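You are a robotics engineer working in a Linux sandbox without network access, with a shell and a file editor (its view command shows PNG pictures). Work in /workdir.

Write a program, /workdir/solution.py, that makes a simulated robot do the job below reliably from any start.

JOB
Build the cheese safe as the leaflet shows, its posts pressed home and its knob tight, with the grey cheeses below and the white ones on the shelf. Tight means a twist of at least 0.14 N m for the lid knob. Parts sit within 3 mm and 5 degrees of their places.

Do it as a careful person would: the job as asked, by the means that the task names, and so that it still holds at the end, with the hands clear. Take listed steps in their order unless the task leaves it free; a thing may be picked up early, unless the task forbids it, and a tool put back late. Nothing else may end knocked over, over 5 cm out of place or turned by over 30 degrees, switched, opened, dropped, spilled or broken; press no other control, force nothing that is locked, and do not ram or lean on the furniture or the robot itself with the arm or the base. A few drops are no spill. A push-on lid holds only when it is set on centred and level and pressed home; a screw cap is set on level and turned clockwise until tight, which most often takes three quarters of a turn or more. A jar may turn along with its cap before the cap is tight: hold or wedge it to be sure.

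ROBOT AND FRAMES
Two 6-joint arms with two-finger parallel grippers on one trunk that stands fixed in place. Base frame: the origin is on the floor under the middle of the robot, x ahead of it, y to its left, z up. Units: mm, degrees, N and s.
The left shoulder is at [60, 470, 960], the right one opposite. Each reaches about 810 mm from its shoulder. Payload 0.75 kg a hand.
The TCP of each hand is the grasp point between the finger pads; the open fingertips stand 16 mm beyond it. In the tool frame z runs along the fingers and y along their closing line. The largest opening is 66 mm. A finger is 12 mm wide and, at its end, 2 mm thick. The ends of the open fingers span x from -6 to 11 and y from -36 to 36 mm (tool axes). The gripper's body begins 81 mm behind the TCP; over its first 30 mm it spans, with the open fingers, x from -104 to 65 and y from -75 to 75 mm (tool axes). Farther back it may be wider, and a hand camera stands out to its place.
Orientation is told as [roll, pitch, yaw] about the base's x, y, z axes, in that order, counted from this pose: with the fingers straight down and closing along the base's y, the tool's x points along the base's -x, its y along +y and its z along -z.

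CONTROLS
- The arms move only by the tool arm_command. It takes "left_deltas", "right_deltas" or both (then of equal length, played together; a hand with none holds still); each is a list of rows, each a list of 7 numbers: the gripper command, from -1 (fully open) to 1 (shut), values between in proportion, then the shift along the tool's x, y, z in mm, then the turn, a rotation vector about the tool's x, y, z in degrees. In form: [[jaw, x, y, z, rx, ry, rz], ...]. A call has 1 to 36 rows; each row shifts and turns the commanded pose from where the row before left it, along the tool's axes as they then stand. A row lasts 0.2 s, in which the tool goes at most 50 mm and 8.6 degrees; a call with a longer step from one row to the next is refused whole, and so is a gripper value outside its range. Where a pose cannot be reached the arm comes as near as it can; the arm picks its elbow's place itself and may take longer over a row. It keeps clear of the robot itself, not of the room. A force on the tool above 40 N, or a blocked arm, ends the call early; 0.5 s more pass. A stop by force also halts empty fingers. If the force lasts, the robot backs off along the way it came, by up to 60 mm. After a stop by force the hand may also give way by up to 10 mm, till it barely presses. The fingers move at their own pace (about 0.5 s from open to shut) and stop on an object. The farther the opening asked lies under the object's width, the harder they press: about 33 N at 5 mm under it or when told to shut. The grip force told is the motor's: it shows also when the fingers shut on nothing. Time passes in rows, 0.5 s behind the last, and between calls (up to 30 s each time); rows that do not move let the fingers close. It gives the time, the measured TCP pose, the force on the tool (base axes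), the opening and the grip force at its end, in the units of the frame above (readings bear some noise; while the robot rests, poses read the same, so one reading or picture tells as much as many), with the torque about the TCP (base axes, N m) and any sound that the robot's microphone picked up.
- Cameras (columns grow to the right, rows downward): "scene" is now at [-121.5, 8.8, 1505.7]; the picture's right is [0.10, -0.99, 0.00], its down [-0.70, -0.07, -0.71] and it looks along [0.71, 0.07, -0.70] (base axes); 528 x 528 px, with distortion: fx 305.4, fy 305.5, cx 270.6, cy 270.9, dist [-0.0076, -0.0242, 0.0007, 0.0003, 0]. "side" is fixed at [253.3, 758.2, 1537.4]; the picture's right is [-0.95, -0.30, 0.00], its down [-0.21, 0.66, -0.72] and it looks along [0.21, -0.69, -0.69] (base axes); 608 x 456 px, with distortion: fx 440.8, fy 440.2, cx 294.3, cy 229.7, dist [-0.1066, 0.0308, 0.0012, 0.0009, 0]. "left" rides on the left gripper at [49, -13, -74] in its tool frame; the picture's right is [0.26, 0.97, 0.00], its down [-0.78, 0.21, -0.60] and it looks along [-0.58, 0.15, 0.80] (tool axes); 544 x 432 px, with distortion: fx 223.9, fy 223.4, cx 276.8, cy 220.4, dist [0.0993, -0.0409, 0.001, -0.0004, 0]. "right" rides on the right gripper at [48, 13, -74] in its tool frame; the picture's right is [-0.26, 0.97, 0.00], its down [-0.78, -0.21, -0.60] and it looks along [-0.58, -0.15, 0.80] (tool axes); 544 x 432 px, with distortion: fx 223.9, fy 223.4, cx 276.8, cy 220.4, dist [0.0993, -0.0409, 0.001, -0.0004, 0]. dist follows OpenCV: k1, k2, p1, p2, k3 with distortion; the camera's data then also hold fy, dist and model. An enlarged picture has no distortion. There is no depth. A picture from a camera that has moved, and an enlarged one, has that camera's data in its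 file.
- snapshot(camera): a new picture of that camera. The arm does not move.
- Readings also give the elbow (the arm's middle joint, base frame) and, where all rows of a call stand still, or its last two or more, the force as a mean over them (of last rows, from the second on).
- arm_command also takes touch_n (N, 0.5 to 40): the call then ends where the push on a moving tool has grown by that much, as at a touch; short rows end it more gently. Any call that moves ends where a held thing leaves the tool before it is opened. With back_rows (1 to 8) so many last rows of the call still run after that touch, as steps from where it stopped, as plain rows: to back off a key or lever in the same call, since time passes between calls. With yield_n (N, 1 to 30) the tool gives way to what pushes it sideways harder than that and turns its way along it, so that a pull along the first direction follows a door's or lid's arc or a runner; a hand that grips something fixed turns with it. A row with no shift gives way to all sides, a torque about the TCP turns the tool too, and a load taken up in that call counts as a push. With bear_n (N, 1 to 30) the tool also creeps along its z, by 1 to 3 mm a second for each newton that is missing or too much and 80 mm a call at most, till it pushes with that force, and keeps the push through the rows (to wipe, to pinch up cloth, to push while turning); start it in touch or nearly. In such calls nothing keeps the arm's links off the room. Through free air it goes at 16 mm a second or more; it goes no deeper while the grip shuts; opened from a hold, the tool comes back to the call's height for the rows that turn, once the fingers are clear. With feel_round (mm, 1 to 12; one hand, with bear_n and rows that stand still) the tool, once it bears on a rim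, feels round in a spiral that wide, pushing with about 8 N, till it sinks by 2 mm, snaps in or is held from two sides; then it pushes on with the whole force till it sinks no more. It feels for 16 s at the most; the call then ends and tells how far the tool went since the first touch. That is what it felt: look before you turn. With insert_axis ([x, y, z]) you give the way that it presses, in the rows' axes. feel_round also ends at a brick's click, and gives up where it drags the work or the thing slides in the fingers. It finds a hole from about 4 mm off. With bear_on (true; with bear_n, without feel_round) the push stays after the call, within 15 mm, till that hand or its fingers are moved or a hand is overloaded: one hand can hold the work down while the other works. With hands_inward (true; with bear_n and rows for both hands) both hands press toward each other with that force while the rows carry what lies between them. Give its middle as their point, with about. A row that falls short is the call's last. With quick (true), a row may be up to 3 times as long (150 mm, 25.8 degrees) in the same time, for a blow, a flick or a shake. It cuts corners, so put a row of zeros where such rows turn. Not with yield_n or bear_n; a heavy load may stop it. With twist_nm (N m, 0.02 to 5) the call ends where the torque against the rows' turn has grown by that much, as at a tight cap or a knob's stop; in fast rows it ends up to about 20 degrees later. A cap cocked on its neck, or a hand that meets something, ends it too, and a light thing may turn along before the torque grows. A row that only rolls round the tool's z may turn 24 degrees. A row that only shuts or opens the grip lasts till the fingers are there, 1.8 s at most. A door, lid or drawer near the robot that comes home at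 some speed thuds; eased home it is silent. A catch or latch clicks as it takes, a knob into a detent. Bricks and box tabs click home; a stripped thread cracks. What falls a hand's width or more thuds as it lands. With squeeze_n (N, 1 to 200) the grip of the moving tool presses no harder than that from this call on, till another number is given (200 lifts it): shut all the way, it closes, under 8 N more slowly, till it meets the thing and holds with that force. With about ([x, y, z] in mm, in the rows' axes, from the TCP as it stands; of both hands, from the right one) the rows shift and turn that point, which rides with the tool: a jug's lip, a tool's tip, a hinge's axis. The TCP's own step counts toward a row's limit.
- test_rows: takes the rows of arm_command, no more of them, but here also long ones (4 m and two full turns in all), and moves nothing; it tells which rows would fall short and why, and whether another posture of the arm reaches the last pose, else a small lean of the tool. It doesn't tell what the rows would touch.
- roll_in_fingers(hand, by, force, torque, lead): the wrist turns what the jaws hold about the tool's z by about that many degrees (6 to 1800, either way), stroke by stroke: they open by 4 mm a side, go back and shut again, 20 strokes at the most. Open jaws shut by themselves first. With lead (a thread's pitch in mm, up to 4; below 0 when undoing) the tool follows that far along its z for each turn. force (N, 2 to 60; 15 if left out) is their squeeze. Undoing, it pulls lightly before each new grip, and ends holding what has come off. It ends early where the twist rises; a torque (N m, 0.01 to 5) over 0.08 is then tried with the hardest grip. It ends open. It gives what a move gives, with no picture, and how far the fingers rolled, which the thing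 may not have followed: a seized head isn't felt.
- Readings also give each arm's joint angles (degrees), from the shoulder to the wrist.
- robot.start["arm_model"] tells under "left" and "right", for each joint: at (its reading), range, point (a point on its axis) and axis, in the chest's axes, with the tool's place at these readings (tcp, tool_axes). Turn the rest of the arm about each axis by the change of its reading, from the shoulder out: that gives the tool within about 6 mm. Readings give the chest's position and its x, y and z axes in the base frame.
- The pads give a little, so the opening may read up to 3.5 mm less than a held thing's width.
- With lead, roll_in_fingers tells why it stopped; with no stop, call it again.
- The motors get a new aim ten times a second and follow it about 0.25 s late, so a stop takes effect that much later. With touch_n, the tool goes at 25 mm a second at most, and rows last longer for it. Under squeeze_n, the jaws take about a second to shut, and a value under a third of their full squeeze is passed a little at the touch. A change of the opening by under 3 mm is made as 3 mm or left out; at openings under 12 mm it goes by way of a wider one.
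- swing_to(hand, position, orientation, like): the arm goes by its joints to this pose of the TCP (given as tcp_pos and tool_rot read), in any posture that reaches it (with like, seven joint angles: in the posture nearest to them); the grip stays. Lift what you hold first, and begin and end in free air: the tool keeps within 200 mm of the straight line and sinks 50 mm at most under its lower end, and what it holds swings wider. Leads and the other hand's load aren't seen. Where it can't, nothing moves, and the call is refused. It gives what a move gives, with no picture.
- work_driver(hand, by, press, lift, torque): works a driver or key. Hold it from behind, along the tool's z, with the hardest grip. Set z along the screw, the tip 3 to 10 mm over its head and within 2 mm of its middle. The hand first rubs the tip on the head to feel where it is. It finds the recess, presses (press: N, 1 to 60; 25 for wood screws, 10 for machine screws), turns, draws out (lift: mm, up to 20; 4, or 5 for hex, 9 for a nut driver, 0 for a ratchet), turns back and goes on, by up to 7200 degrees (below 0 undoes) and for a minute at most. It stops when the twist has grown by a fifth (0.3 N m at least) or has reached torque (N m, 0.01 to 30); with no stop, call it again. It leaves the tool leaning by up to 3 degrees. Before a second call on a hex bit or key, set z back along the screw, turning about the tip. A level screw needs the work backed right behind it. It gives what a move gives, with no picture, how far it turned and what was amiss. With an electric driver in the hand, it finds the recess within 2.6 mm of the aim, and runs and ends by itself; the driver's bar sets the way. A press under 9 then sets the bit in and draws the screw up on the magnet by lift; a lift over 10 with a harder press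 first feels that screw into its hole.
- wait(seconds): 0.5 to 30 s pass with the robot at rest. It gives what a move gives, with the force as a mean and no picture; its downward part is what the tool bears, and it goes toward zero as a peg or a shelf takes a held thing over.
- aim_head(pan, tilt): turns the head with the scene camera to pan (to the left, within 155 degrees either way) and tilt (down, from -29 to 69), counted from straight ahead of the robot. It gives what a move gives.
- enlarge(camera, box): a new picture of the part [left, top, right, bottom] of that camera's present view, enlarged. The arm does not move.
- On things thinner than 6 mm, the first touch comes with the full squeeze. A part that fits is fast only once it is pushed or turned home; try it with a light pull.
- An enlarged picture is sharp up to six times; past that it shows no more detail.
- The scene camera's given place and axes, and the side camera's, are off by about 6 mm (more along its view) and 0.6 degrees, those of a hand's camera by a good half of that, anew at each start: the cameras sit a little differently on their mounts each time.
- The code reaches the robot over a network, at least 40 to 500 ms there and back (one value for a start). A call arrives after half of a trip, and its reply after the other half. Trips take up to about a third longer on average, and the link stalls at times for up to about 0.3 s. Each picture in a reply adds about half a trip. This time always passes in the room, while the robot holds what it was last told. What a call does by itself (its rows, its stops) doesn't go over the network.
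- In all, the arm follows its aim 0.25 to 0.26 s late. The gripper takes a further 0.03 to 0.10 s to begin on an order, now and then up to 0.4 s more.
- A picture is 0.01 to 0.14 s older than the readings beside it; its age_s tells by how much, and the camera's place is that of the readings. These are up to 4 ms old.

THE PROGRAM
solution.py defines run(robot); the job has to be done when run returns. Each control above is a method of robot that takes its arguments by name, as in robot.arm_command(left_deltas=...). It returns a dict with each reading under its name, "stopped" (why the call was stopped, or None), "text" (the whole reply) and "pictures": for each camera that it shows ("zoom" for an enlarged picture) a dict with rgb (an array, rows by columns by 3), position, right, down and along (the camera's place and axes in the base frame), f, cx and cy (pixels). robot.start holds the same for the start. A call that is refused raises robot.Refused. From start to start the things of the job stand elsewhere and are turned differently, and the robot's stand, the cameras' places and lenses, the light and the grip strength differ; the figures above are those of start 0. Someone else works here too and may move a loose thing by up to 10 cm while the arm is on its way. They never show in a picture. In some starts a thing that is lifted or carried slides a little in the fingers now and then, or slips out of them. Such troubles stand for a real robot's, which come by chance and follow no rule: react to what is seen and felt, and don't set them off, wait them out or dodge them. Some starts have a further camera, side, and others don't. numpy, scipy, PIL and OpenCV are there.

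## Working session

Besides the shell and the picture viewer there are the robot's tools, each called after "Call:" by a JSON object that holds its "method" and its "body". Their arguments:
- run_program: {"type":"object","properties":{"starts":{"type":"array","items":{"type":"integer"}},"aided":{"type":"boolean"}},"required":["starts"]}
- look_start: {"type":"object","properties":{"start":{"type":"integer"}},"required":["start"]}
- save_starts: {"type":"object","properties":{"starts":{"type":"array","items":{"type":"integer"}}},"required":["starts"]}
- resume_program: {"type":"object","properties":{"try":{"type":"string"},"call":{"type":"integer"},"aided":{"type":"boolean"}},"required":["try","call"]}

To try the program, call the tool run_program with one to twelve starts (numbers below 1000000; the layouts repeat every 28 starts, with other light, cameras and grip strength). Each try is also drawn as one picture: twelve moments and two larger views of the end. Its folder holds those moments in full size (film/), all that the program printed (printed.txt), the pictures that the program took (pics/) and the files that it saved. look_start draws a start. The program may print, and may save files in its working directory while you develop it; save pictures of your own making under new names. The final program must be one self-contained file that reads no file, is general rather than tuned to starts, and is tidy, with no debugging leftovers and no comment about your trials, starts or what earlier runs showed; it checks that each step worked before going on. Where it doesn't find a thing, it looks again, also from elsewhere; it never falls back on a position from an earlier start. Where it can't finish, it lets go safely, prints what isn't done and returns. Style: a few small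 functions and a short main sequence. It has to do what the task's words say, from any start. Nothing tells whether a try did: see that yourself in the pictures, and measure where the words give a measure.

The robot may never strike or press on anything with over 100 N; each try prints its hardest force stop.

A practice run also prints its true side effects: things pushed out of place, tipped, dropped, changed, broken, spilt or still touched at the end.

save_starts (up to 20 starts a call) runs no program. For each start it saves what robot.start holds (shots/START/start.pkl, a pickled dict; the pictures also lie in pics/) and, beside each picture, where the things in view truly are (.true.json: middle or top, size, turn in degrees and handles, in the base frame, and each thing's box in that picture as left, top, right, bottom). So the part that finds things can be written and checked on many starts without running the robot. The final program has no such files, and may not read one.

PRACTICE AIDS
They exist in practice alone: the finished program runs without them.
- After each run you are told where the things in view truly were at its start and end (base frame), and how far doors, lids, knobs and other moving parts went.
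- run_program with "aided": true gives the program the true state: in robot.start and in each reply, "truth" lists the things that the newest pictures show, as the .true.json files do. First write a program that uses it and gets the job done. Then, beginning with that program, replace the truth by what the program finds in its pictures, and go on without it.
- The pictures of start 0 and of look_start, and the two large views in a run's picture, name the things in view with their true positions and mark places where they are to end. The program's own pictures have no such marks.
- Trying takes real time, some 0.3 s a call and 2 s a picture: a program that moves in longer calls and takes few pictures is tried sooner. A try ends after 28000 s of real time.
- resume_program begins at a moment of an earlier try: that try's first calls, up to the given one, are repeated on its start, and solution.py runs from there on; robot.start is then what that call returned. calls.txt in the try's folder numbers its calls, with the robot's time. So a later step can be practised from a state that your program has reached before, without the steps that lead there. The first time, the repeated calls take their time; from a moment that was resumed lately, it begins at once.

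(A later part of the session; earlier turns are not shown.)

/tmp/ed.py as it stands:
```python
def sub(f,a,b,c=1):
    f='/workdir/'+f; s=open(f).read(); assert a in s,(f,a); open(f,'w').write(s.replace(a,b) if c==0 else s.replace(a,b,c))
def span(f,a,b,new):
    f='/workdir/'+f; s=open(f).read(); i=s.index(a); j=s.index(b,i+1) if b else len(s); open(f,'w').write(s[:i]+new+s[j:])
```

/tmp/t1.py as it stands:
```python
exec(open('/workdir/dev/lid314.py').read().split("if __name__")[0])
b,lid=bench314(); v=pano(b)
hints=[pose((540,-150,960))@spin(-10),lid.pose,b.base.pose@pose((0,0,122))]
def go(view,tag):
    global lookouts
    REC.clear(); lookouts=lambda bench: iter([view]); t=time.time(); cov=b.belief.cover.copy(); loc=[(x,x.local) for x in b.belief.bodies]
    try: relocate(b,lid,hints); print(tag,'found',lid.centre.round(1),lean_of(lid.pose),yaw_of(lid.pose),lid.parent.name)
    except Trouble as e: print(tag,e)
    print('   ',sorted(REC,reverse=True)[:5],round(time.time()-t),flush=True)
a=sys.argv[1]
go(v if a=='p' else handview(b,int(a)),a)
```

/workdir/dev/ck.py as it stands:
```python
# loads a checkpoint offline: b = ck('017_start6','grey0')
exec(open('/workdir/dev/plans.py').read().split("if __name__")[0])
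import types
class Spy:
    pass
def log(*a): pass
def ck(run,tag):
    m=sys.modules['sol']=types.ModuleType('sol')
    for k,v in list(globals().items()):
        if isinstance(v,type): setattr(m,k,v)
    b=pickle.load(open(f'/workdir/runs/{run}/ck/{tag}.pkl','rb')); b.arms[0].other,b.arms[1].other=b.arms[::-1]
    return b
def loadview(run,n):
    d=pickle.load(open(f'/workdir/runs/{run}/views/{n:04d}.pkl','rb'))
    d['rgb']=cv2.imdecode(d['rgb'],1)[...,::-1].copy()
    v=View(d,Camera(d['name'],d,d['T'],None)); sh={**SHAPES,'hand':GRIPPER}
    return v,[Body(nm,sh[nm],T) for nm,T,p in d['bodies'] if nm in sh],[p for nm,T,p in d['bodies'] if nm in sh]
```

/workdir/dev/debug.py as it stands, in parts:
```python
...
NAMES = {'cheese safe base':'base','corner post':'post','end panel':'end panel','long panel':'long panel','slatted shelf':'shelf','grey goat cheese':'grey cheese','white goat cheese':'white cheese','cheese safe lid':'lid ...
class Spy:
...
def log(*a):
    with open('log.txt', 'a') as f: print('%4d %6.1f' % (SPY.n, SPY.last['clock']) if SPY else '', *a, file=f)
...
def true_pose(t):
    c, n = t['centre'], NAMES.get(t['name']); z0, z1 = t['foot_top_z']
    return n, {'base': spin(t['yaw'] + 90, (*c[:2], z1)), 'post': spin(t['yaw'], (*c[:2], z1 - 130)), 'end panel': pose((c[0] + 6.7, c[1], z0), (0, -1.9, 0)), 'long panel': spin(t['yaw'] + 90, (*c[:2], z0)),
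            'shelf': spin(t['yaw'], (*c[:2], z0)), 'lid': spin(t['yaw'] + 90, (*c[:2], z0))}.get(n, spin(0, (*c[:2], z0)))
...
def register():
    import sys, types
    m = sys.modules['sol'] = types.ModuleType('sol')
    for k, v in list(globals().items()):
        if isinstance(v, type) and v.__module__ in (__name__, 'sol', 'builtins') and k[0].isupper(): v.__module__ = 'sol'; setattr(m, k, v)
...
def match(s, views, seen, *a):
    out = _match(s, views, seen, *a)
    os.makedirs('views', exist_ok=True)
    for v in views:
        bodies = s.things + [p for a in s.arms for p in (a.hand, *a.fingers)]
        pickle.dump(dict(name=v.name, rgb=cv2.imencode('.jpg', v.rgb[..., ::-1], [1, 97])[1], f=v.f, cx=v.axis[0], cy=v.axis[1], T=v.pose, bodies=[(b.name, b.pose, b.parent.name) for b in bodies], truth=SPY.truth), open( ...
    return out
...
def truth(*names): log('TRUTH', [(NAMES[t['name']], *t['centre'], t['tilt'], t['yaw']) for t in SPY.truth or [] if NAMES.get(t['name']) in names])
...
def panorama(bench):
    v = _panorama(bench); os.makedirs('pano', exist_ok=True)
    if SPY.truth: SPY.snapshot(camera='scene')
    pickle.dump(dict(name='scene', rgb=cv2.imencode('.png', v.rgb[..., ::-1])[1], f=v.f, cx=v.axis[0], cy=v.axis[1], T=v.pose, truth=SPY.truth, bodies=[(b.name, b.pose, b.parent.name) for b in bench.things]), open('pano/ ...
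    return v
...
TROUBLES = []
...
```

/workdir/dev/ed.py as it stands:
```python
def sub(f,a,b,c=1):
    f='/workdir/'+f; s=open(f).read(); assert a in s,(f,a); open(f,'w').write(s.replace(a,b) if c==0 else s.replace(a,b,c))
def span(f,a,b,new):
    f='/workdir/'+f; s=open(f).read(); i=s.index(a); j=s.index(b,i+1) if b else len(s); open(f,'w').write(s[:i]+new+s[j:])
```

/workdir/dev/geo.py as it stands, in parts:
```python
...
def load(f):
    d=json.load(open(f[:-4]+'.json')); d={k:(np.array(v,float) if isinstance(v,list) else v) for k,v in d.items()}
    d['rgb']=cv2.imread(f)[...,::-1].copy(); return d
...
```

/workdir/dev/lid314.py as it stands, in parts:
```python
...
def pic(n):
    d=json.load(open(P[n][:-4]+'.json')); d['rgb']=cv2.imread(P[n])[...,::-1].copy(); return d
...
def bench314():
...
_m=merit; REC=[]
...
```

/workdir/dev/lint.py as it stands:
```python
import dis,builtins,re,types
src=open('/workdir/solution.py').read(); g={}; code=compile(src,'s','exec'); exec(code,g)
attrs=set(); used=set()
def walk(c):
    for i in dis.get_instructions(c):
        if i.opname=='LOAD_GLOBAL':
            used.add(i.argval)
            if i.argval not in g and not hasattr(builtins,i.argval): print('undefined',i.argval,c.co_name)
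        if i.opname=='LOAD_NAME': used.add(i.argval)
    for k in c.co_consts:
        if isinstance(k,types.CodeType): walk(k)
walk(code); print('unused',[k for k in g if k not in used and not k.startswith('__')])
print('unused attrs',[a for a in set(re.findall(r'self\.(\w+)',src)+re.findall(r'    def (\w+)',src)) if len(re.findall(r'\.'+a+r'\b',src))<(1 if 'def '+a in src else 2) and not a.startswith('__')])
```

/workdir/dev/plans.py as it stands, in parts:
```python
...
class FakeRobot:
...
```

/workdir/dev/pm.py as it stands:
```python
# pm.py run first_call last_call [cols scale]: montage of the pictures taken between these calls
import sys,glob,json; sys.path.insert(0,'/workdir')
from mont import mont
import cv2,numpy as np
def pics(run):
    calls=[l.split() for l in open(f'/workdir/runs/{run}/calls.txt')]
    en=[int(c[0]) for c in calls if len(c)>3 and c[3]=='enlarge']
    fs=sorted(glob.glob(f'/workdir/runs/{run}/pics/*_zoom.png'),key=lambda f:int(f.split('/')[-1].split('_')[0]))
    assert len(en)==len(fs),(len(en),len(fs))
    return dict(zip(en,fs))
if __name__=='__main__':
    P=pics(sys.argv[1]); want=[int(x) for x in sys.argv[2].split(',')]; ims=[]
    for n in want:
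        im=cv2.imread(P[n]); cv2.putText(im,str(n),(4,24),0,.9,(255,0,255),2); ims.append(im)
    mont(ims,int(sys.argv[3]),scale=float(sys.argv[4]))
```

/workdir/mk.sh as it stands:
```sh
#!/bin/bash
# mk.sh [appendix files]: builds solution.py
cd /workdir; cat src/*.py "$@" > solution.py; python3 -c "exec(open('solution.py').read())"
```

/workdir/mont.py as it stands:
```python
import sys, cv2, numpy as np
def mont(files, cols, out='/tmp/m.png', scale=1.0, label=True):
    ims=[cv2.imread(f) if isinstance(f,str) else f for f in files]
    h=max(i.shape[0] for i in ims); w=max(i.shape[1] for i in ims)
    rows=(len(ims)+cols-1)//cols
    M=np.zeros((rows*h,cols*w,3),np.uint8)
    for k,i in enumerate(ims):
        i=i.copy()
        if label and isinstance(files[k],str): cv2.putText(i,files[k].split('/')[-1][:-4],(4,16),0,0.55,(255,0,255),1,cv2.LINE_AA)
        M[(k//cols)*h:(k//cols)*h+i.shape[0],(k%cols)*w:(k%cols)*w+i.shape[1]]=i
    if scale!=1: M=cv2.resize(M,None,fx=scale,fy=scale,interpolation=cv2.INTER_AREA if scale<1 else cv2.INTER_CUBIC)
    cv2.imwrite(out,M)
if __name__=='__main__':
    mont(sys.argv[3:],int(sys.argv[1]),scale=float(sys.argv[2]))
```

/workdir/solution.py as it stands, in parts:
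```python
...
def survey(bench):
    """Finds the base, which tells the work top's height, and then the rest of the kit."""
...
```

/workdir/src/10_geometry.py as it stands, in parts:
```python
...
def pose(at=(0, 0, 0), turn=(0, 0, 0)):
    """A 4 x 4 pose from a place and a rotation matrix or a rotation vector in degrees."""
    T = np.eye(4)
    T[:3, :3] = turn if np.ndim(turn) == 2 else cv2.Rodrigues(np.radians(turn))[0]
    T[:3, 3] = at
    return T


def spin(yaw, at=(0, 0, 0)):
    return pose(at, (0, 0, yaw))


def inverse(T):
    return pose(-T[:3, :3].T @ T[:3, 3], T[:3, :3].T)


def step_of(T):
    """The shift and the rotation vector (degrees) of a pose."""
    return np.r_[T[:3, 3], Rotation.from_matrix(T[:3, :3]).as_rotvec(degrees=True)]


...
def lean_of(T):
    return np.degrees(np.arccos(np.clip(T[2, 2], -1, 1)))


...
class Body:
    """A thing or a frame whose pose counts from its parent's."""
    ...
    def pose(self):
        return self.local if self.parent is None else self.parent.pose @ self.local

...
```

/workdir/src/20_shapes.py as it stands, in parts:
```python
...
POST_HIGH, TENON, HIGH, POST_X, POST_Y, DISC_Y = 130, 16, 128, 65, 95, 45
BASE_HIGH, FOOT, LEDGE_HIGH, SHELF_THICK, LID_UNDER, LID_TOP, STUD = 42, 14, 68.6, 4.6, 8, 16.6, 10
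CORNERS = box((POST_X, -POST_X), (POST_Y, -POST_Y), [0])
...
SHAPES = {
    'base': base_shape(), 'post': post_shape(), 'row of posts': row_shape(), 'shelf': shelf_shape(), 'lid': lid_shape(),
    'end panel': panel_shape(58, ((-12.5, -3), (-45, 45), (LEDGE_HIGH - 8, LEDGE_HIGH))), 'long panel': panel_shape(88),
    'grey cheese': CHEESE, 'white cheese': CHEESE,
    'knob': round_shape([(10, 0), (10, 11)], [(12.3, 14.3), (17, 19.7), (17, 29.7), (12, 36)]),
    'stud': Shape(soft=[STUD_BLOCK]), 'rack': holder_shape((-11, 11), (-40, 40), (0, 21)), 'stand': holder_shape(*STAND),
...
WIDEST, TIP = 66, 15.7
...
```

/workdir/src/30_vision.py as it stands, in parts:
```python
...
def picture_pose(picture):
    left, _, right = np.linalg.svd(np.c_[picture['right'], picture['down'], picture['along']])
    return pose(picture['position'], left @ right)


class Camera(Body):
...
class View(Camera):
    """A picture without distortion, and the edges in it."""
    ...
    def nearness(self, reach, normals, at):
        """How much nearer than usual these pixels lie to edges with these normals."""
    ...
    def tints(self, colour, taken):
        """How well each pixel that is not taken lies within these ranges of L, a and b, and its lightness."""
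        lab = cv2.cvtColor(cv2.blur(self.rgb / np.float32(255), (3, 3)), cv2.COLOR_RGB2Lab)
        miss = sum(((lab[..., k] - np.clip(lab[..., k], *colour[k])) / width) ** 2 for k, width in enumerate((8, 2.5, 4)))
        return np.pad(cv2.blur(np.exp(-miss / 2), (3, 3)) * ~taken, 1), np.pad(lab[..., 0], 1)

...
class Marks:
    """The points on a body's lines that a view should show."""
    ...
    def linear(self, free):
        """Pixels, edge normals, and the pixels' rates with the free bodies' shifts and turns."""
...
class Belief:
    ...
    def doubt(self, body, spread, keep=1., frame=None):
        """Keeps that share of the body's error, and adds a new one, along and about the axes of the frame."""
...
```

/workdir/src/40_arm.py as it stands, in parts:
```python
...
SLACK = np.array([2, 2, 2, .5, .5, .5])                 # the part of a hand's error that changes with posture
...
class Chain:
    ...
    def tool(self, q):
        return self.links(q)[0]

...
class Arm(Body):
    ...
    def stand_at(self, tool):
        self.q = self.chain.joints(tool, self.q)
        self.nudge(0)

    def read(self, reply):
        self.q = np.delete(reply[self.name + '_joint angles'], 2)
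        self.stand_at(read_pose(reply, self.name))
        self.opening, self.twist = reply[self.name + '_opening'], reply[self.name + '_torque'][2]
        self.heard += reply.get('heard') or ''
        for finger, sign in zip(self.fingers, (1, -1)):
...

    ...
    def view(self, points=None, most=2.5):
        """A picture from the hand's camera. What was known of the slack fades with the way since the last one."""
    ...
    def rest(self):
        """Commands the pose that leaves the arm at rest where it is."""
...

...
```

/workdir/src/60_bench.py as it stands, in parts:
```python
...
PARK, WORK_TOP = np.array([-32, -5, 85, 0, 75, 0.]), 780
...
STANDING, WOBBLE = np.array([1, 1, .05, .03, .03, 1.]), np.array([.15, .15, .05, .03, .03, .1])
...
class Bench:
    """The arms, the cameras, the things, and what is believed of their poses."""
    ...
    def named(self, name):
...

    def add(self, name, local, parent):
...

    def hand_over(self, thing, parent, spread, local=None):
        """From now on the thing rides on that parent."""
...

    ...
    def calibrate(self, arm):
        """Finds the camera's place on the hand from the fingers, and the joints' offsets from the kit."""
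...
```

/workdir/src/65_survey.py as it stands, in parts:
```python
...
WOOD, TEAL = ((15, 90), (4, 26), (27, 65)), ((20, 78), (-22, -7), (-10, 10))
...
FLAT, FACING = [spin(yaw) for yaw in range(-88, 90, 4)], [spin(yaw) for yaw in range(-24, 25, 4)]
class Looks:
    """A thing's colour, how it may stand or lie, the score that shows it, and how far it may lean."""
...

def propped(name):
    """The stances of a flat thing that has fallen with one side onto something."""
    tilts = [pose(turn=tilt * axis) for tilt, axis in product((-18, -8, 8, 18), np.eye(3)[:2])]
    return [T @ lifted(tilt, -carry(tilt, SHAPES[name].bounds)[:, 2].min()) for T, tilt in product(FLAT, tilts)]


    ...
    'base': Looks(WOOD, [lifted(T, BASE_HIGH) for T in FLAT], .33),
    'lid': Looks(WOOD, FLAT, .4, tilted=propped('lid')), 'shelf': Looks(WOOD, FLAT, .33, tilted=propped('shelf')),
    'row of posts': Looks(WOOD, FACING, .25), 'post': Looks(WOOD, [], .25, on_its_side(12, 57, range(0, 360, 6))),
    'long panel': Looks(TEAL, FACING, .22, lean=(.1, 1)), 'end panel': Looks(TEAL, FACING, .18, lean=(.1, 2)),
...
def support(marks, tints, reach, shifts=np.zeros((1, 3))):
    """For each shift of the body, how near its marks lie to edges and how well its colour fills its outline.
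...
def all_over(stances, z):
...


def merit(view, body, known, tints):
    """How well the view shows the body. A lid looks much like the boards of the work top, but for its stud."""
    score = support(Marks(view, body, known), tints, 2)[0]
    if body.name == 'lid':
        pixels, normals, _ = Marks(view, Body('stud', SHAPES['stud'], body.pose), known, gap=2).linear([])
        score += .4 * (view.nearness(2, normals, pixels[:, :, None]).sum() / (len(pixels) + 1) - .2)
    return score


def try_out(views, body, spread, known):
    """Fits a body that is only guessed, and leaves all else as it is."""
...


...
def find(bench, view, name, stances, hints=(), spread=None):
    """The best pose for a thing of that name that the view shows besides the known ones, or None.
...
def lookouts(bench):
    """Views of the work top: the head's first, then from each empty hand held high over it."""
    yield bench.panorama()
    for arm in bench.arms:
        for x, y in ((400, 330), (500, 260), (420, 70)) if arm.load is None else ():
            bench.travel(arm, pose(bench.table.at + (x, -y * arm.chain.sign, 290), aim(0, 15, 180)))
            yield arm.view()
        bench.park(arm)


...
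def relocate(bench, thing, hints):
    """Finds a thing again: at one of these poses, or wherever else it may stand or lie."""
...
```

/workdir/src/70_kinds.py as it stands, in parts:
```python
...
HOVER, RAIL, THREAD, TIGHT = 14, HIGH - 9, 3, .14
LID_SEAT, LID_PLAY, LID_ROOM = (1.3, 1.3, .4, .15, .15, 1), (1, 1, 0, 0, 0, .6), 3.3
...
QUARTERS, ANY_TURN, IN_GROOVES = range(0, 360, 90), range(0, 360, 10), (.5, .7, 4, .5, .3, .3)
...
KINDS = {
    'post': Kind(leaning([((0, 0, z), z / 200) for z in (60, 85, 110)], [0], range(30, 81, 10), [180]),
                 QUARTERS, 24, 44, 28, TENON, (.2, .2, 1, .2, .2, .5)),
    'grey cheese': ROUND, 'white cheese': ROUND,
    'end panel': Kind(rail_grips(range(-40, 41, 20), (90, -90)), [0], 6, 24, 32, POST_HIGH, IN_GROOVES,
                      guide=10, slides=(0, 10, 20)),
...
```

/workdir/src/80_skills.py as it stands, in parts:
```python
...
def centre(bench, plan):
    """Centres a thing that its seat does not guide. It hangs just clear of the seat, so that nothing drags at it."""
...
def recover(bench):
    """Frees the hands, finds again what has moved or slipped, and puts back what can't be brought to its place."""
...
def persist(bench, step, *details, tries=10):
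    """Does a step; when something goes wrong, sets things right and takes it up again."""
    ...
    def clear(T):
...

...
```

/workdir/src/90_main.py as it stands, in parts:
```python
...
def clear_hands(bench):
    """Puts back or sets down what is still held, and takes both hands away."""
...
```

```bash
cd /workdir && sed -n '/^class Arm/,$p' src/40_arm.py | sed -n 1,75p; cat > /tmp/t2.py <<'E'
exec(open('/workdir/dev/lid314.py').read().split("if __name__")[0])
def merit(view,body,known,tints):
    o=_m(view,body,known,tints); px,nr,_=Marks(view,Body('stud',SHAPES['stud'],body.pose),known,gap=2).linear([])
    REC.append((round(float(o),2),body.centre.round().tolist(),round(lean_of(body.pose)),'marks',len(Marks(view,body,known).own),'stud',len(px),round(float(view.nearness(2,nr,px[:,:,None]).sum()/(len(px)+1)),2))); return o
for a in sys.argv[1:]:
    b,lid=bench314(); arm=b.arms[int(a)>1120]; d=pic(int(a))
    arm.opening=10 if int(a)<1080 else 26; arm.stand_at(picture_pose(d)@inverse(arm.mount)); 
    v=View(d,arm.camera); b.match([v],arm.fingers); b.match([v],[t for t in b.things if t is not lid])
    REC.clear(); T=find(b,v,'lid',all_over(FLAT,784)); print(a,T is not None,*sorted(REC,reverse=True)[:3],sep='\n   ',flush=True)
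E
OMP_NUM_THREADS=1 python3 /tmp/t2.py 989 1014 1082 & OMP_NUM_THREADS=1 python3 /tmp/t2.py 1100 1049 1158; wait
```

```text
class Arm(Body):
    """An arm whose joints read wrong by unknown offsets; its hand rides on it with some slack."""

    def __init__(self, robot, side, belief):
        super().__init__(side)
        self.robot, self.belief, self.chain = robot, belief, Chain((60, 470 if side == 'left' else -470, 960))
        self.hand = Body('hand', GRIPPER, parent=self)
        self.fingers = [Body('finger', finger_shape(sign), parent=self.hand) for sign in (1, -1)]
        picture = robot.start['pictures'][side]
        self.camera = Camera(side, picture, inverse(read_pose(robot.start, side)) @ picture_pose(picture), self.hand)
        self.mount, self.shift, self.jaw, self.heard = self.camera.local, np.eye(4), WIDEST, ''
        self.other = self.load = self.command = self.q = None
        self.offsets, self.way, self.moved, self.trim = np.zeros(6), np.zeros(6), np.zeros(6), np.zeros((3, 6))
        self.read(robot.start)
        self.seen_from = self.local
        belief.doubt(self, (1.5, .3, .3, 3.5, 1.6, 1.3))
        belief.doubt(self.hand, SLACK)
        belief.doubt(self.camera, (3, 3, 4, .4, .4, .4))

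    @property
    def joints(self):
        return self.chain.joints(self.hand.pose, self.q)

    @property
    def parts(self):
        _, points, axes = self.chain.links(self.q + self.offsets)
        ways = unit(np.diff(points[1:4], axis=0))
        limbs = [pose(at, np.c_[np.cross(axes[1], way), axes[1], way]) for at, way in zip(points[1:], ways)]
        return [self.hand, *self.fingers] + [Body('limb', LIMB, T) for T in limbs]

    @property
    def pinch(self):
        return self.hand.pose @ pose((3, 0, 6))

    def rates(self):
        return np.vstack([self.local[:3, :3].T @ part for part in np.split(self.chain.rates(self.q + self.offsets), 2)])

    def nudge(self, step):
        self.offsets = self.offsets + step
        self.local = self.chain.tool(self.q + self.offsets)

    def stand_at(self, tool):
        self.q = self.chain.joints(tool, self.q)
        self.nudge(0)

    def read(self, reply):
        self.q = np.delete(reply[self.name + '_joint angles'], 2)
        self.stand_at(read_pose(reply, self.name))
        self.opening, self.twist = reply[self.name + '_opening'], reply[self.name + '_torque'][2]
        self.heard += reply.get('heard') or ''
        for finger, sign in zip(self.fingers, (1, -1)):
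            finger.local = pose((0, sign * self.opening / 2, 0))

    def learn_shift(self):
        """The tool's place reads with a steady shift that the camera's lacks; it shows once the hand has turned round."""
        first, now = (read_pose(reply, self.name) for reply in (self.robot.start, self.robot.wait(seconds=1)))
        before, after = map(picture_pose, (self.robot.start['pictures'][self.name], self.camera.shoot(self.robot, None, 1)))
        miss = (inverse(now) @ after - inverse(first) @ before)[:3, 3]
        self.shift = pose(np.linalg.lstsq((first - now)[:3, :3].T, miss, rcond=.2)[0])
        self.mount = inverse(now) @ self.shift @ after

    def view(self, points=None, most=2.5):
        """A picture from the hand's camera. What was known of the slack fades with the way since the last one."""
        picture = self.camera.shoot(self.robot, points, most)
        self.stand_at(self.shift @ picture_pose(picture) @ inverse(self.mount))
        keep = np.exp(-(apart(self.seen_from, self.local) / 170) ** 2 / 2 - .01)
        self.hand.local, self.seen_from = pose(*np.split(keep * step_of(self.hand.local), 2)), self.local
        self.belief.doubt(self.hand, SLACK * np.sqrt(1 - keep ** 2), keep)
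        return View(picture, self.camera)

    def lag(self, q, way):
        """How far the command has to lead joints that move that way."""
        weight = self.chain.weight(q, WEIGHTS.get(self.load and self.load.name, 0))
        friction = FRICTION + .3 * SAG * np.abs(weight) * (0, 1, 0, 0, 0, 0)
        return way * friction - SAG * weight + self.trim[np.sign(way).astype(int), np.arange(6)]
989
   False
   (0.26, [439.0, -313.0, 801.0], 0, 'marks', 54, 'stud', 13, 0.19)
   (0.25, [578.0, -317.0, 801.0], 0, 'marks', 21, 'stud', 18, 0.03)
   (0.18, [586.0, -392.0, 801.0], 0, 'marks', 35, 'stud', 0, 0.0)
1100
   False
   (0.17, [550.0, -413.0, 801.0], 0, 'marks', 38, 'stud', 0, 0.0)
   (0.14, [582.0, -421.0, 801.0], 0, 'marks', 30, 'stud', 0, 0.0)
   (0.14, [436.0, -314.0, 801.0], 0, 'marks', 42, 'stud', 13, 0.14)
1049
   False
   (0.38, [403.0, -369.0, 801.0], 0, 'marks', 43, 'stud', 0, 0.0)
   (0.38, [372.0, -340.0, 801.0], 0, 'marks', 44, 'stud', 0, 0.0)
   (0.37, [372.0, -339.0, 801.0], 0, 'marks', 46, 'stud', 0, 0.0)
1014
   False
   (0.24, [562.0, 527.0, 801.0], 0, 'marks', 55, 'stud', 19, 0.02)
   (0.22, [607.0, 527.0, 801.0], 0, 'marks', 51, 'stud', 9, 0.0)
   (0.22, [607.0, 526.0, 801.0], 0, 'marks', 51, 'stud', 8, 0.0)
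1158
   True
   (0.46, [540.0, -268.0, 801.0], 0, 'marks', 55, 'stud', 15, 0.11)
   (0.29, [593.0, -323.0, 801.0], 0, 'marks', 49, 'stud', 2, 0.38)
   (0.26, [560.0, -306.0, 801.0], 0, 'marks', 58, 'stud', 15, -0.05)
1082
   False
   (0.38, [451.0, 496.0, 801.0], 0, 'marks', 73, 'stud', 16, 0.16)
   (0.38, [451.0, 496.0, 801.0], 0, 'marks', 72, 'stud', 16, 0.15)
   (0.37, [452.0, 496.0, 801.0], 0, 'marks', 73, 'stud', 16, 0.13)
```

```bash
cd /workdir && cat > /tmp/t3.py <<'E'
exec(open('/workdir/dev/lid314.py').read().split("if __name__")[0])
import glob
def parts(view,body,known,tints):
    px,nr,_=Marks(view,Body('stud',SHAPES['stud'],body.pose),known,gap=2).linear([])
    return round(float(support(Marks(view,body,known),tints,2)[0]),2),len(px),round(float(view.nearness(2,nr,px[:,:,None]).sum()/(len(px)+1)),2)
out=[]
runs=sorted(glob.glob('/workdir/runs/0[234]*/pano'))[int(sys.argv[1])::2]
for r in runs:
    fs=sorted(glob.glob(r+'/*.pkl'))
    d=pickle.load(open(fs[0],'rb'))
    if d['bodies'] or not d['truth']: continue
    d['rgb']=cv2.imdecode(d['rgb'],1)[...,::-1].copy(); v=View(d,Camera('scene',d,d['T'],None))
    ts=[true_pose(t) for t in d['truth']]; T=[T for n,T in ts if n=='lid']
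    if not T: continue
    best=(-1,)
    for dz in (0,):
        body=Body('lid',SHAPES['lid'],T[0]); try_out([v],body,(12,12,6,.02,.02,2),[]); tints=v.tints(WOOD,np.zeros(v.size[::-1],bool))
        out.append(parts(v,body,[],tints))
print(sorted(out,key=lambda o:o[2]))
E
OMP_NUM_THREADS=1 python3 /tmp/t3.py 0 & OMP_NUM_THREADS=1 python3 /tmp/t3.py 1; wait
```

```text
[(0.69, 20, 0.39), (0.63, 19, 0.4), (0.59, 20, 0.41), (0.55, 18, 0.42), (0.64, 21, 0.43), (0.57, 19, 0.43), (0.63, 20, 0.43), (0.61, 19, 0.44), (0.53, 17, 0.47), (0.55, 19, 0.47), (0.53, 21, 0.48), (0.66, 19, 0.49), (0.64, 21, 0.5), (0.58, 21, 0.5), (0.66, 21, 0.51), (0.63, 19, 0.51), (0.71, 18, 0.51), (0.67, 22, 0.52), (0.59, 21, 0.52), (0.59, 19, 0.52), (0.54, 20, 0.53), (0.64, 17, 0.54), (0.55, 18, 0.55), (0.57, 20, 0.55), (0.58, 21, 0.55), (0.52, 17, 0.56), (0.64, 18, 0.56), (0.68, 18, 0.57), (0.63, 18, 0.57), (0.64, 18, 0.57), (0.62, 20, 0.58), (0.55, 18, 0.59), (0.59, 22, 0.6), (0.63, 21, 0.62), (0.65, 17, 0.65)]
[(0.6, 18, 0.17), (0.57, 20, 0.17), (0.52, 19, 0.24), (0.5, 20, 0.3), (0.53, 18, 0.33), (0.42, 21, 0.37), (0.59, 20, 0.38), (0.66, 18, 0.4), (0.65, 20, 0.4), (0.68, 21, 0.41), (0.59, 21, 0.43), (0.55, 19, 0.44), (0.67, 16, 0.44), (0.57, 20, 0.46), (0.63, 22, 0.47), (0.66, 20, 0.47), (0.59, 18, 0.48), (0.65, 18, 0.49), (0.67, 22, 0.49), (0.66, 18, 0.5), (0.66, 19, 0.5), (0.64, 19, 0.51), (0.66, 19, 0.51), (0.62, 19, 0.51), (0.61, 21, 0.52), (0.51, 21, 0.52), (0.64, 21, 0.52), (0.66, 18, 0.53), (0.56, 22, 0.54), (0.57, 19, 0.54), (0.62, 18, 0.55), (0.65, 18, 0.57), (0.63, 20, 0.59), (0.63, 21, 0.62), (0.57, 20, 0.65)]
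```

```bash
cd /workdir && python3 - <<'E'
import sys; sys.path.insert(0,'dev')
from ed import *
f='src/65_survey.py'
sub(f,"score += .4 * (view.nearness(2, normals, pixels[:, :, None]).sum() / (len(pixels) + 1) - .2)","score += .8 * (view.nearness(2, normals, pixels[:, :, None]).sum() / (len(pixels) + 1) - .27)")
sub(f,"""if arm.load is None else ():
            bench.travel""","""if arm.load is None else ():
            arm.jaw = WIDEST
            bench.travel""")
E
cat > /tmp/t4.py <<'E'
exec(open('/workdir/dev/lid314.py').read().split("if __name__")[0])
name=sys.argv[1]
for run in sys.argv[2:]:
    import glob
    d=pickle.load(open(sorted(glob.glob(f'/workdir/runs/{run}/pano/*.pkl'))[0],'rb')); d['rgb']=cv2.imdecode(d['rgb'],1)[...,::-1].copy()
    b=ck(run,0); b.lost={}
    for t in b.things: t.shape=SHAPES[t.name]
    th=b.named(name)[0]; was=th.pose; v=View(d,b.eye); b.lost={th:[]}
    lookouts=lambda bench: iter([v]); REC.clear(); t=time.time()
    try: relocate(b,th,[pose((60,-50,0))@was]); print(run,name,'off',(th.at-was[:3,3]).round(1),'lean %.1f'%lean_of(th.pose),end=' ')
    except Trouble as e: print(run,e,end=' ')
    print(max(r for r in REC if r[2]<3),max([r for r in REC if r[2]>=3],default=None),round(time.time()-t),flush=True)
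E
(OMP_NUM_THREADS=1 python3 /tmp/t1.py p; OMP_NUM_THREADS=1 python3 /tmp/t4.py lid 041_start296 039_start251 038_start260 038_start279 032_start141) & OMP_NUM_THREADS=1 python3 /tmp/t4.py shelf 041_start296 041_start302 039_start251 038_start260 038_start279 032_start141 032_start162; wait
```

```text
041_start296 shelf off [0.5 0.  0. ] lean 0.0 (0.65, [473.0, 347.0, 804.0], 0) (0.6, [455.0, 337.0, 825.0], 3) 55
p found [ 543.6 -275.2  815.5] 10.306898369031051 -18.062799674158924 table
    [(0.52, [544.0, -275.0, 815.0], 10), (0.51, [546.0, -276.0, 813.0], 10), (0.5, [538.0, -273.0, 822.0], 11), (0.49, [550.0, -278.0, 809.0], 10), (0.47, [546.0, -276.0, 813.0], 10)] 61
041_start296 lid off [ 0.1 -0.3 -0.1] lean 0.0 (0.87, [447.0, -294.0, 800.0], 0) (0.29, [417.0, -296.0, 807.0], 4) 40
039_start251 lid off [ 0.1 -0.3 -0.1] lean 0.0 (0.87, [468.0, -268.0, 802.0], 0) (0.33, [452.0, -261.0, 827.0], 6) 41
041_start302 shelf off [0.5 0.3 0. ] lean 0.0 (0.62, [476.0, 286.0, 804.0], 0) (0.56, [459.0, 279.0, 823.0], 3) 90
038_start260 lid off [ 0.3 -0.2 -0.1] lean 0.0 (0.86, [467.0, -265.0, 801.0], 0) (0.22, [451.0, -230.0, 827.0], 18) 41
039_start251 shelf off [0.2 0.1 0. ] lean 0.0 (0.57, [477.0, 394.0, 806.0], 0) (0.52, [458.0, 382.0, 830.0], 4) 61
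038_start279 lid off [ 0.4 -0.5 -0.1] lean 0.0 (0.8, [470.0, -266.0, 801.0], 0) (0.27, [459.0, -264.0, 818.0], 4) 38
038_start260 shelf off [0.3 0.2 0. ] lean 0.0 (0.62, [476.0, 397.0, 805.0], 0) (0.56, [458.0, 386.0, 827.0], 4) 55
032_start141 lid off [ 0.  0. -0.] lean 0.0 (0.85, [471.0, -157.0, 801.0], 0) (0.26, [456.0, -174.0, 826.0], 18) 52
038_start279 shelf off [0.5 0.2 0. ] lean 0.0 (0.61, [479.0, 396.0, 805.0], 0) (0.53, [457.0, 383.0, 831.0], 4) 56
032_start141 shelf off [0.6 0.3 0. ] lean 0.0 (0.62, [475.0, 505.0, 805.0], 0) (0.51, [454.0, 488.0, 831.0], 5) 89
032_start162 shelf off [ 0.1  0.2 -0. ] lean 0.0 (0.65, [475.0, 294.0, 807.0], 0) (0.34, [440.0, 284.0, 833.0], 7) 88
```

```bash
cd /workdir && python3 - <<'E'
import sys; sys.path.insert(0,'dev')
from ed import *
f='src/65_survey.py'
sub(f,"""    'lid': Looks(WOOD, FLAT, .4, tilted=propped('lid')), 'shelf': Looks(WOOD, FLAT, .33, tilted=propped('shelf')),
""","""    'lid': Looks(WOOD, FLAT, .4, tilted=propped(SHAPES['lid'])), 'shelf': Looks(WOOD, FLAT, .33),
""")
sub(f,"def propped(name):","def propped(shape):")
sub(f,"SHAPES[name].bounds)[:, 2].min())","shape.bounds)[:, 2].min())")
E
cat > /tmp/t5.py <<'E'
exec(open('/workdir/dev/lid314.py').read().split("if __name__")[0])
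def one(run,at,yaw,side):
    global P
    P=pics(run); ns=sorted(P)[-8:]
    b=Bench(FakeRobot(6)); b.table.local=pose((0,0,784))
    for a in b.arms: a.stand_at(a.chain.tool(PARK))
    base=b.add('base',spin(yaw+90,(*at,42)),b.table); b.belief.doubt(base,STANDING)
    for c in CORNERS: b.belief.doubt(b.add('post',pose(c),base),KINDS['post'].play)
    for y in (-45,45): b.add('grey cheese',pose((0,y,0)),base); b.add('white cheese',pose((0,y,LEDGE_HIGH+SHELF_THICK)),base)
    for s in (1,-1): b.belief.doubt(b.add('end panel',spin(90*s,(0,POST_Y*s,0)),base),IN_GROOVES); b.belief.doubt(b.add('long panel',pose((65*s,0,0)),base),IN_GROOVES)
    b.add('shelf',spin(90,(0,0,LEDGE_HIGH)),base); lid=b.add('lid',pose((0,0,122)),base); knob=b.add('knob',pose((0,0,LID_TOP)),lid)
    b.head.local=picture_pose(pic(ns[-1])); print(run,end=' ')
    for h,s in zip(ns[::2],ns[1::2]):
        d=pic(h); arm=min(b.arms,key=lambda a:np.linalg.norm(np.array(d['position'])-a.chain.shoulder))
        arm.opening=52; arm.stand_at(picture_pose(d)@inverse(arm.mount)); b.belief.doubt(arm.hand,SLACK)
        b.hand_over(lid,base,LID_SEAT,pose((0,0,122)))
        out=[]
        for v in (View(d,arm.camera),View(pic(s),b.eye)):
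            if v.name!='scene': b.match([v],arm.fingers)
            b.match([v],b.things); out.append(step_of(lid.local)[[0,1,5]].round(1))
        print(h,*out,end=' | ')
    print()
    ims=[cv2.imread(P[n]) for n in ns[-2:]]; return ims
ims=one('042_start332',(526.5,17.3),-74,0)+one('040_start305',(529.3,21),-74,0)
one('042_start310',(525.4,27.6),-74,0)
from mont import mont; mont(ims,4,scale=.7)
E
python3 /tmp/t5.py
```

```text
042_start332 1269 [-0.2  0.2  0. ] [-0.2  1.6 -0.4] | 1291 [-0.2  0.5 -0. ] [-0.6  1.5 -0.5] | 1307 [-0.6  0.5 -0. ] [-0.5  1.8 -0.4] | 1322 [0.2 0.5 0. ] [-0.6  1.7 -0.8] | 
040_start305 1273 [-0.4  0.7 -0.3] [-0.6  2.1 -0.7] | 1297 [0.2 0.8 0. ] [-0.8  0.8 -0.8] | 1307 [0.5 0.2 0. ] [ 1.  -0.6 -0.9] | 1317 [ 0.6 -0.4  0. ] [ 2.  -1.7 -0.4] | 
042_start310 1235 [-0.  -0.1 -0.1] [-0.6  1.6 -0.4] | 1253 [-0.3  0.6 -0.1] [-0.7  1.6 -0.4] | 1269 [-0.3  0.4 -0.3] [-0.4  1.1 -0.5] | 1285 [0.2 0.2 0.1] [-0.   0.2 -1.1] | 
```

View /tmp/m.png

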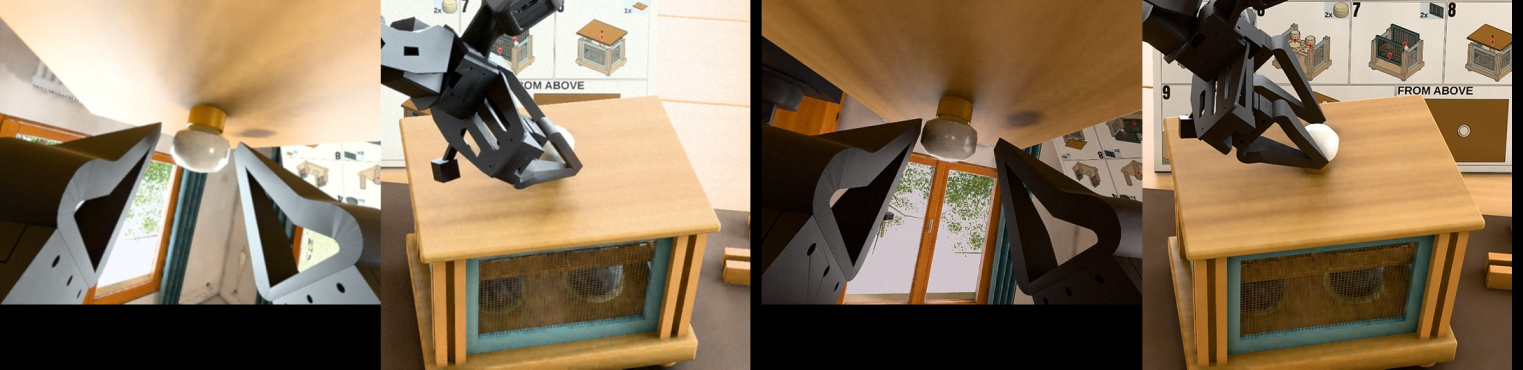

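Call:
{"method": "save_starts", "body": {"starts": [314]}}

```text
shots/314: start.pkl, pics/000_scene.true.json, pics/000_right.true.json, pics/000_left.true.json, pics/000_side.true.json
```

```bash
cd /workdir && cat > dev/exp_lid.py <<'E'
def run(robot):
    global SPY
    SPY = Spy(robot); register()
    SPY.start = pickle.load(open('/workdir/shots/314/start.pkl', 'rb'))
    b = Bench(SPY)
    try:
        r = SPY.wait(seconds=.5)
        for a in b.arms: a.read(r); a.rest()
        SPY.snapshot(camera='scene'); truth(*NAMES.values())
        tb = [t for t in SPY.truth if NAMES.get(t['name']) == 'base'][0]
        b.table.local = pose((0, 0, 784)); b.belief.doubt(b.table, (0, 0, 2, 0, 0, 0))
        base = b.add('base', spin(tb['yaw'] + 90, (*tb['centre'][:2], 42)), b.table); b.belief.doubt(base, STANDING * 2)
        def put(name, local, parent):
            t = b.add(name, local, parent); b.belief.doubt(t, KINDS[name].play); b.mounted[Body(name, SHAPES[name], local, parent)] = t; return t
        for c in CORNERS: put('post', pose(c), base)
        for s in (1, -1): put('end panel', spin(90 * s, (0, POST_Y * s, 0)), base); put('long panel', pose((65 * s, 0, 0)), base)
        shelf = put('shelf', spin(90, (0, 0, LEDGE_HIGH)), base)
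        for y in (-45, 45): put('grey cheese', pose((0, y, 0)), base); put('white cheese', pose((y, 0, SHELF_THICK)), shelf)
        b.add('stand', pose((405, -20, 0)), b.table); b.belief.doubt(b.add('knob', pose((595, -448, 0)), b.table), STANDING * 3)
        for x, y in ((600, 200), (665, 230), (600, -240), (665, -270)): b.add('rack', pose((x, y, 0)), b.table)
        b.match([b.panorama()], b.things)
        for a in b.arms: b.calibrate(a)
        lid = b.add('lid', spin(-12, (520, -200, 170)), b.table)
        b.lost = {lid: [lid.pose, spin(-10, (459, -396, 784)), base.pose @ pose((0, 0, 122))]}
        recover(b)
        for what, step, *d in (('lid', mount, Body('lid', SHAPES['lid'], pose((0, 0, POST_HIGH - LID_UNDER)), base)), ('knob', mount, Body('knob', SHAPES['knob'], pose((0, 0, LID_TOP + THREAD)), lid)), ('tighten', tighten)):
            log('STEP', what)
            try: persist(b, step, *d, tries=4)
            except Trouble as t: print('Not done', what, str(t)[:80]); break
        clear_hands(b); b.panorama(); truth(*NAMES.values()); log('END', len(TROUBLES), 'troubles')
    except Exception as e:
        log('CRASH', traceback.format_exc()); print(repr(e)[:80])
E
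./mk.sh dev/debug.py dev/exp_lid.py; grep -n "def rest" -A8 src/40_arm.py
```

```text
177:    def rest(self):
178-        """Commands the pose that leaves the arm at rest where it is."""
179-        self.command = self.chain.tool(self.q)
180-        self.swing(self.chain.tool(self.q + self.lag(self.q, 0 * self.way)))
181-
182-    def heed(self, reply):
183-        """Reads the reply to a move; after one that was cut short, both arms are set at rest."""
184-        for arm in (self, self.other):
185-            arm.read(reply)
```

Call:
{"method": "resume_program", "body": {"try": "042_start314", "call": 976, "aided": true}}

```text
start 314: the program ran to its end; ended at 2799 s after 411 calls; force stops 0; side effects: none; picture: runs/044_start314/film.png
truly, at the start (base frame, mm): cheese safe base middle [560.0, -20.0, 805.0], turned -90.0 degrees; end panel middle [596.0, 200.0, 848.0], turned -90.0 degrees; long panel middle [665.0, 230.0, 848.0], turned -90.0 degrees; end panel middle [596.0, -240.0, 848.0], turned -90.0 degrees; long panel middle [665.0, -270.0, 848.0], turned -90.0 degrees; slatted shelf middle [475.0, 345.0, 805.0], turned 0.0 degrees; grey goat cheese middle [510.0, 150.0, 800.0], turned -90.0 degrees; grey goat cheese middle [443.0, 237.0, 800.0], turned -90.0 degrees; white goat cheese middle [412.0, 133.0, 800.0], turned 126.0 degrees; white goat cheese middle [510.0, 235.0, 800.0], turned -90.0 degrees; cheese safe lid middle [459.0, -396.0, 797.0], turned -100.0 degrees; corner post middle [405.0, 70.0, 857.0], turned 180.0 degrees; corner post middle [405.0, 10.0, 857.0], turned 180.0 degrees; corner post middle [405.0, -50.0, 857.0], turned 180.0 degrees; corner post middle [405.0, -110.0, 857.0], turned 180.0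 degrees; lid knob middle [595.0, -448.0, 802.0], turned 90.0 degrees
truly, at the end (base frame, mm): cheese safe base middle [529.0, -39.0, 805.0], turned -104.0 degrees; end panel middle [550.0, 49.0, 890.0], turned -14.0 degrees; long panel middle [466.0, -23.0, 890.0], turned -104.0 degrees; end panel middle [507.0, -127.0, 890.0], turned 166.0 degrees; long panel middle [592.0, -55.0, 890.0], turned -104.0 degrees; slatted shelf middle [528.0, -39.0, 915.0], turned 77.0 degrees; grey goat cheese middle [541.0, 5.0, 842.0], turned 32.0 degrees; grey goat cheese middle [519.0, -82.0, 842.0], turned -154.0 degrees; white goat cheese middle [517.0, -83.0, 915.0], turned 132.0 degrees; white goat cheese middle [539.0, 5.0, 915.0], turned -132.0 degrees; cheese safe lid middle [527.0, -40.0, 961.0], turned -103.0 degrees; corner post middle [615.0, 38.0, 883.0], turned -104.0 degrees; corner post middle [488.0, 69.0, 883.0], turned -104.0 degrees; corner post middle [443.0, -116.0, 883.0], turned 75.0 degrees; corner post middle [570.0, -147.0, 883.0], turned 76.0 degrees; lid knob middle [527.0, -40.0, 983.0], turned -157.0 degrees
```

```bash
cd /workdir; grep -E "FOUND|TROUBLE|PLAN|STEP|END|CRASH|TRUTH|LEFT|TEXT" runs/044_start314/log.txt | cut -c1-220 | head -30; grep TWIST runs/044_start314/log.txt | tail -8 | awk '{printf "%s ", $4}'; ./mk.sh && python3 dev/lint.py; diff old/solution_042.py solution.py; awk 'length>125' solution.py | wc -l
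```

```text
   4 2008.4 TRUTH [('base', 529.0, -39.0, 805.0, 0, -104.0), ('end panel', 550.0, 49.0, 890.0, 0, -14.0), ('long panel', 467.0, -23.0, 890.0, 0, -104.0), ('end panel', 508.0, -126.0, 890.0, 0, 166.0), ('long panel', 593.
  36 2087.5 FOUND lid (array([ 544., -276.,  797.]), -18, 10) [[535.0, -273.0, 815.0]]
  36 2087.5 STEP lid
  36 2087.5 PLAN lid right final cost 2.7 grip [-1.54 -8.76 31.14] tilt 46 roll 180 head 63 66 spare 190 52 slide 0
  78 2190.7 LEFT lid [-0.98  0.54 -0.1   0.07  0.33  0.12] sits True
  78 2190.7 STEP knob
  78 2190.7 PLAN knob right final cost 1.0 grip [-3.78  3.17 25.79] tilt 44 roll 180 head -40 66 spare 168 67 slide 0
 141 2326.3 LEFT knob [-0.15 -0.29 -0.43 -0.75  0.43  0.  ] sits True
 141 2326.3 STEP tighten
 298 2598.9 TROUBLE the hand misses the knob @ pinch_knob<tighten<_run_code<_run_module_as_main
 411 2796.3 TRUTH [('base', 529.0, -39.0, 805.0, 0, -104.0), ('end panel', 550.0, 49.0, 890.0, 0, -14.0), ('long panel', 466.0, -23.0, 890.0, 0, -104.0), ('end panel', 507.0, -127.0, 890.0, 0, 166.0), ('long panel', 592.
 411 2796.3 END 1 troubles
0.06 0.05 0.03 0.19 0.16 0.21 0.26 0.29 unused ['run']
unused attrs ['part', 'worth', 'clear']
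1118c1118
<     def __init__(self, colour, standing, least, lying=(), lean=(.02, .02)):
---
>     def __init__(self, colour, standing, least, lying=(), lean=(.02, .02), tilted=()):
1120c1120,1126
<         self.spread = np.array([5, 5, .05, *lean, 4])
---
>         self.spread, self.tilted = np.array([5, 5, .05, *lean, 4]), list(tilted)
> 
>     def is_propped(self, T):
>         return bool(self.tilted) and lean_of(T) > 3
> 
>     def spread_at(self, T):
>         return np.array([5, 5, 5, 4, 4, 4]) if self.is_propped(T) else self.spread
1126a1133,1138
> def propped(shape):
>     """The stances of a flat thing that has fallen with one side onto something."""
>     tilts = [pose(turn=tilt * axis) for tilt, axis in product((-18, -8, 8, 18), np.eye(3)[:2])]
>     return [T @ lifted(tilt, -carry(tilt, shape.bounds)[:, 2].min()) for T, tilt in product(FLAT, tilts)]
> 
> 
1133c1145
<     'lid': Looks(WOOD, FLAT, .4), 'shelf': Looks(WOOD, FLAT, .33),
---
>     'lid': Looks(WOOD, FLAT, .4, tilted=propped(SHAPES['lid'])), 'shelf': Looks(WOOD, FLAT, .33),
1191c1203
<         score += .4 * (view.nearness(2, normals, pixels[:, :, None]).sum() / (len(pixels) + 1) - .2)
---
>         score += .8 * (view.nearness(2, normals, pixels[:, :, None]).sum() / (len(pixels) + 1) - .27)
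1233c1245
< def find(bench, view, name, stances, spread, hints=()):
---
> def find(bench, view, name, stances, hints=(), spread=None):
1244,1245c1256,1257
<         fit = try_out([view], body, (1.5, 1.5, 4, 1, 1, 1) if hinted else spread, known)
<         if fit.shows(body, .5):
---
>         fit = try_out([view], body, (1.5, 1.5, 4, 1, 1, 1) if hinted else spread or looks.spread_at(T), known)
>         if fit.shows(body, .5) and looks.is_propped(T) == looks.is_propped(body.pose):
1249c1261
<             against = lies(T) + sum(apart(body.pose, missed) < 40 for missed in bench.misses)
---
>             against = lies(T) + looks.is_propped(T) + sum(apart(body.pose, missed) < 40 for missed in bench.misses)
1258a1271
>             arm.jaw = WIDEST
1269c1282,1283
<         bench.belief.doubt(whole, LOOKS[whole.name].spread * (4, 4, 1, 1, 1, 1), keep=0, frame=pose(whole.centre))
---
>         spread = LOOKS[whole.name].spread_at(whole.pose) * (4, 4, 1, 1, 1, 1)
>         bench.belief.doubt(whole, spread, keep=0, frame=pose(whole.centre))
1291c1305
<             T = find(bench, view, 'base', all_over(LOOKS['base'].standing, WORK_TOP + rise), (12, 12, 12, 0, 0, 4))
---
>             T = find(bench, view, 'base', all_over(LOOKS['base'].standing, WORK_TOP + rise), spread=(12, 12, 12, 0, 0, 4))
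1298c1312
<             T = find(bench, view, name, all_over(LOOKS[name].standing, bench.table.at[2]), LOOKS[name].spread)
---
>             T = find(bench, view, name, all_over(LOOKS[name].standing, bench.table.at[2]))
1314a1329,1330
>     stances += [T for T in all_over(looks.tilted, bench.table.at[2])
>                 if min(np.linalg.norm((T - hint)[:2, 3]) for hint in hints) < CELL]
1316c1332
<         T = find(bench, view, thing.name, stances, looks.spread, hints)
---
>         T = find(bench, view, thing.name, stances, hints)
0
```

```bash
cd /workdir && cat > /tmp/t6.py <<'E'
exec(open('/workdir/dev/ck.py').read())
import glob
for run in sys.argv[1:]:
    d=pickle.load(open(sorted(glob.glob(f'/workdir/runs/{run}/pano/*.pkl'))[0],'rb')); d['rgb']=cv2.imdecode(d['rgb'],1)[...,::-1].copy()
    b=Bench(FakeRobot(0)); b.head.local=d['T']
    for a in b.arms: a.stand_at(a.chain.tool(PARK))
    v=View(d,b.eye); lookouts=lambda bench: iter([v]); t=time.time()
    try:
        survey(b)
        err=[min(np.linalg.norm(x.centre[:2]-u['centre'][:2]) for u in d['truth'] if NAMES.get(u['name'])==x.name) for x in b.things if x.name in NAMES.values()]
        print(run,len(err),'worst %.0f'%max(err),round(time.time()-t),flush=True)
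    except Trouble as e: print(run,e)
E
OMP_NUM_THREADS=1 python3 /tmp/t6.py 041_start296 039_start257 & OMP_NUM_THREADS=1 python3 /tmp/t6.py 032_start141 038_start269; wait; ./mk.sh; cp solution.py old/solution_045.py; rm -rf old/src_045; cp -r src old/src_045; md5sum solution.py; grep -cE "pickle|truth|log\(|open\(" solution.py
```

```text
041_start296 16 worst 25 88
032_start141 16 worst 18 88
039_start257 16 worst 10 80
038_start269 16 worst 13 81
1d60e8df381bda456ea2d1ab4b7d7d3d  solution.py
0
```

```bash
cd /workdir && md5sum solution.py old/solution_045.py && ls runs | tail -3
```

```text
1d60e8df381bda456ea2d1ab4b7d7d3d  solution.py
1d60e8df381bda456ea2d1ab4b7d7d3d  old/solution_045.py
042_start332
042_start335
044_start314
```

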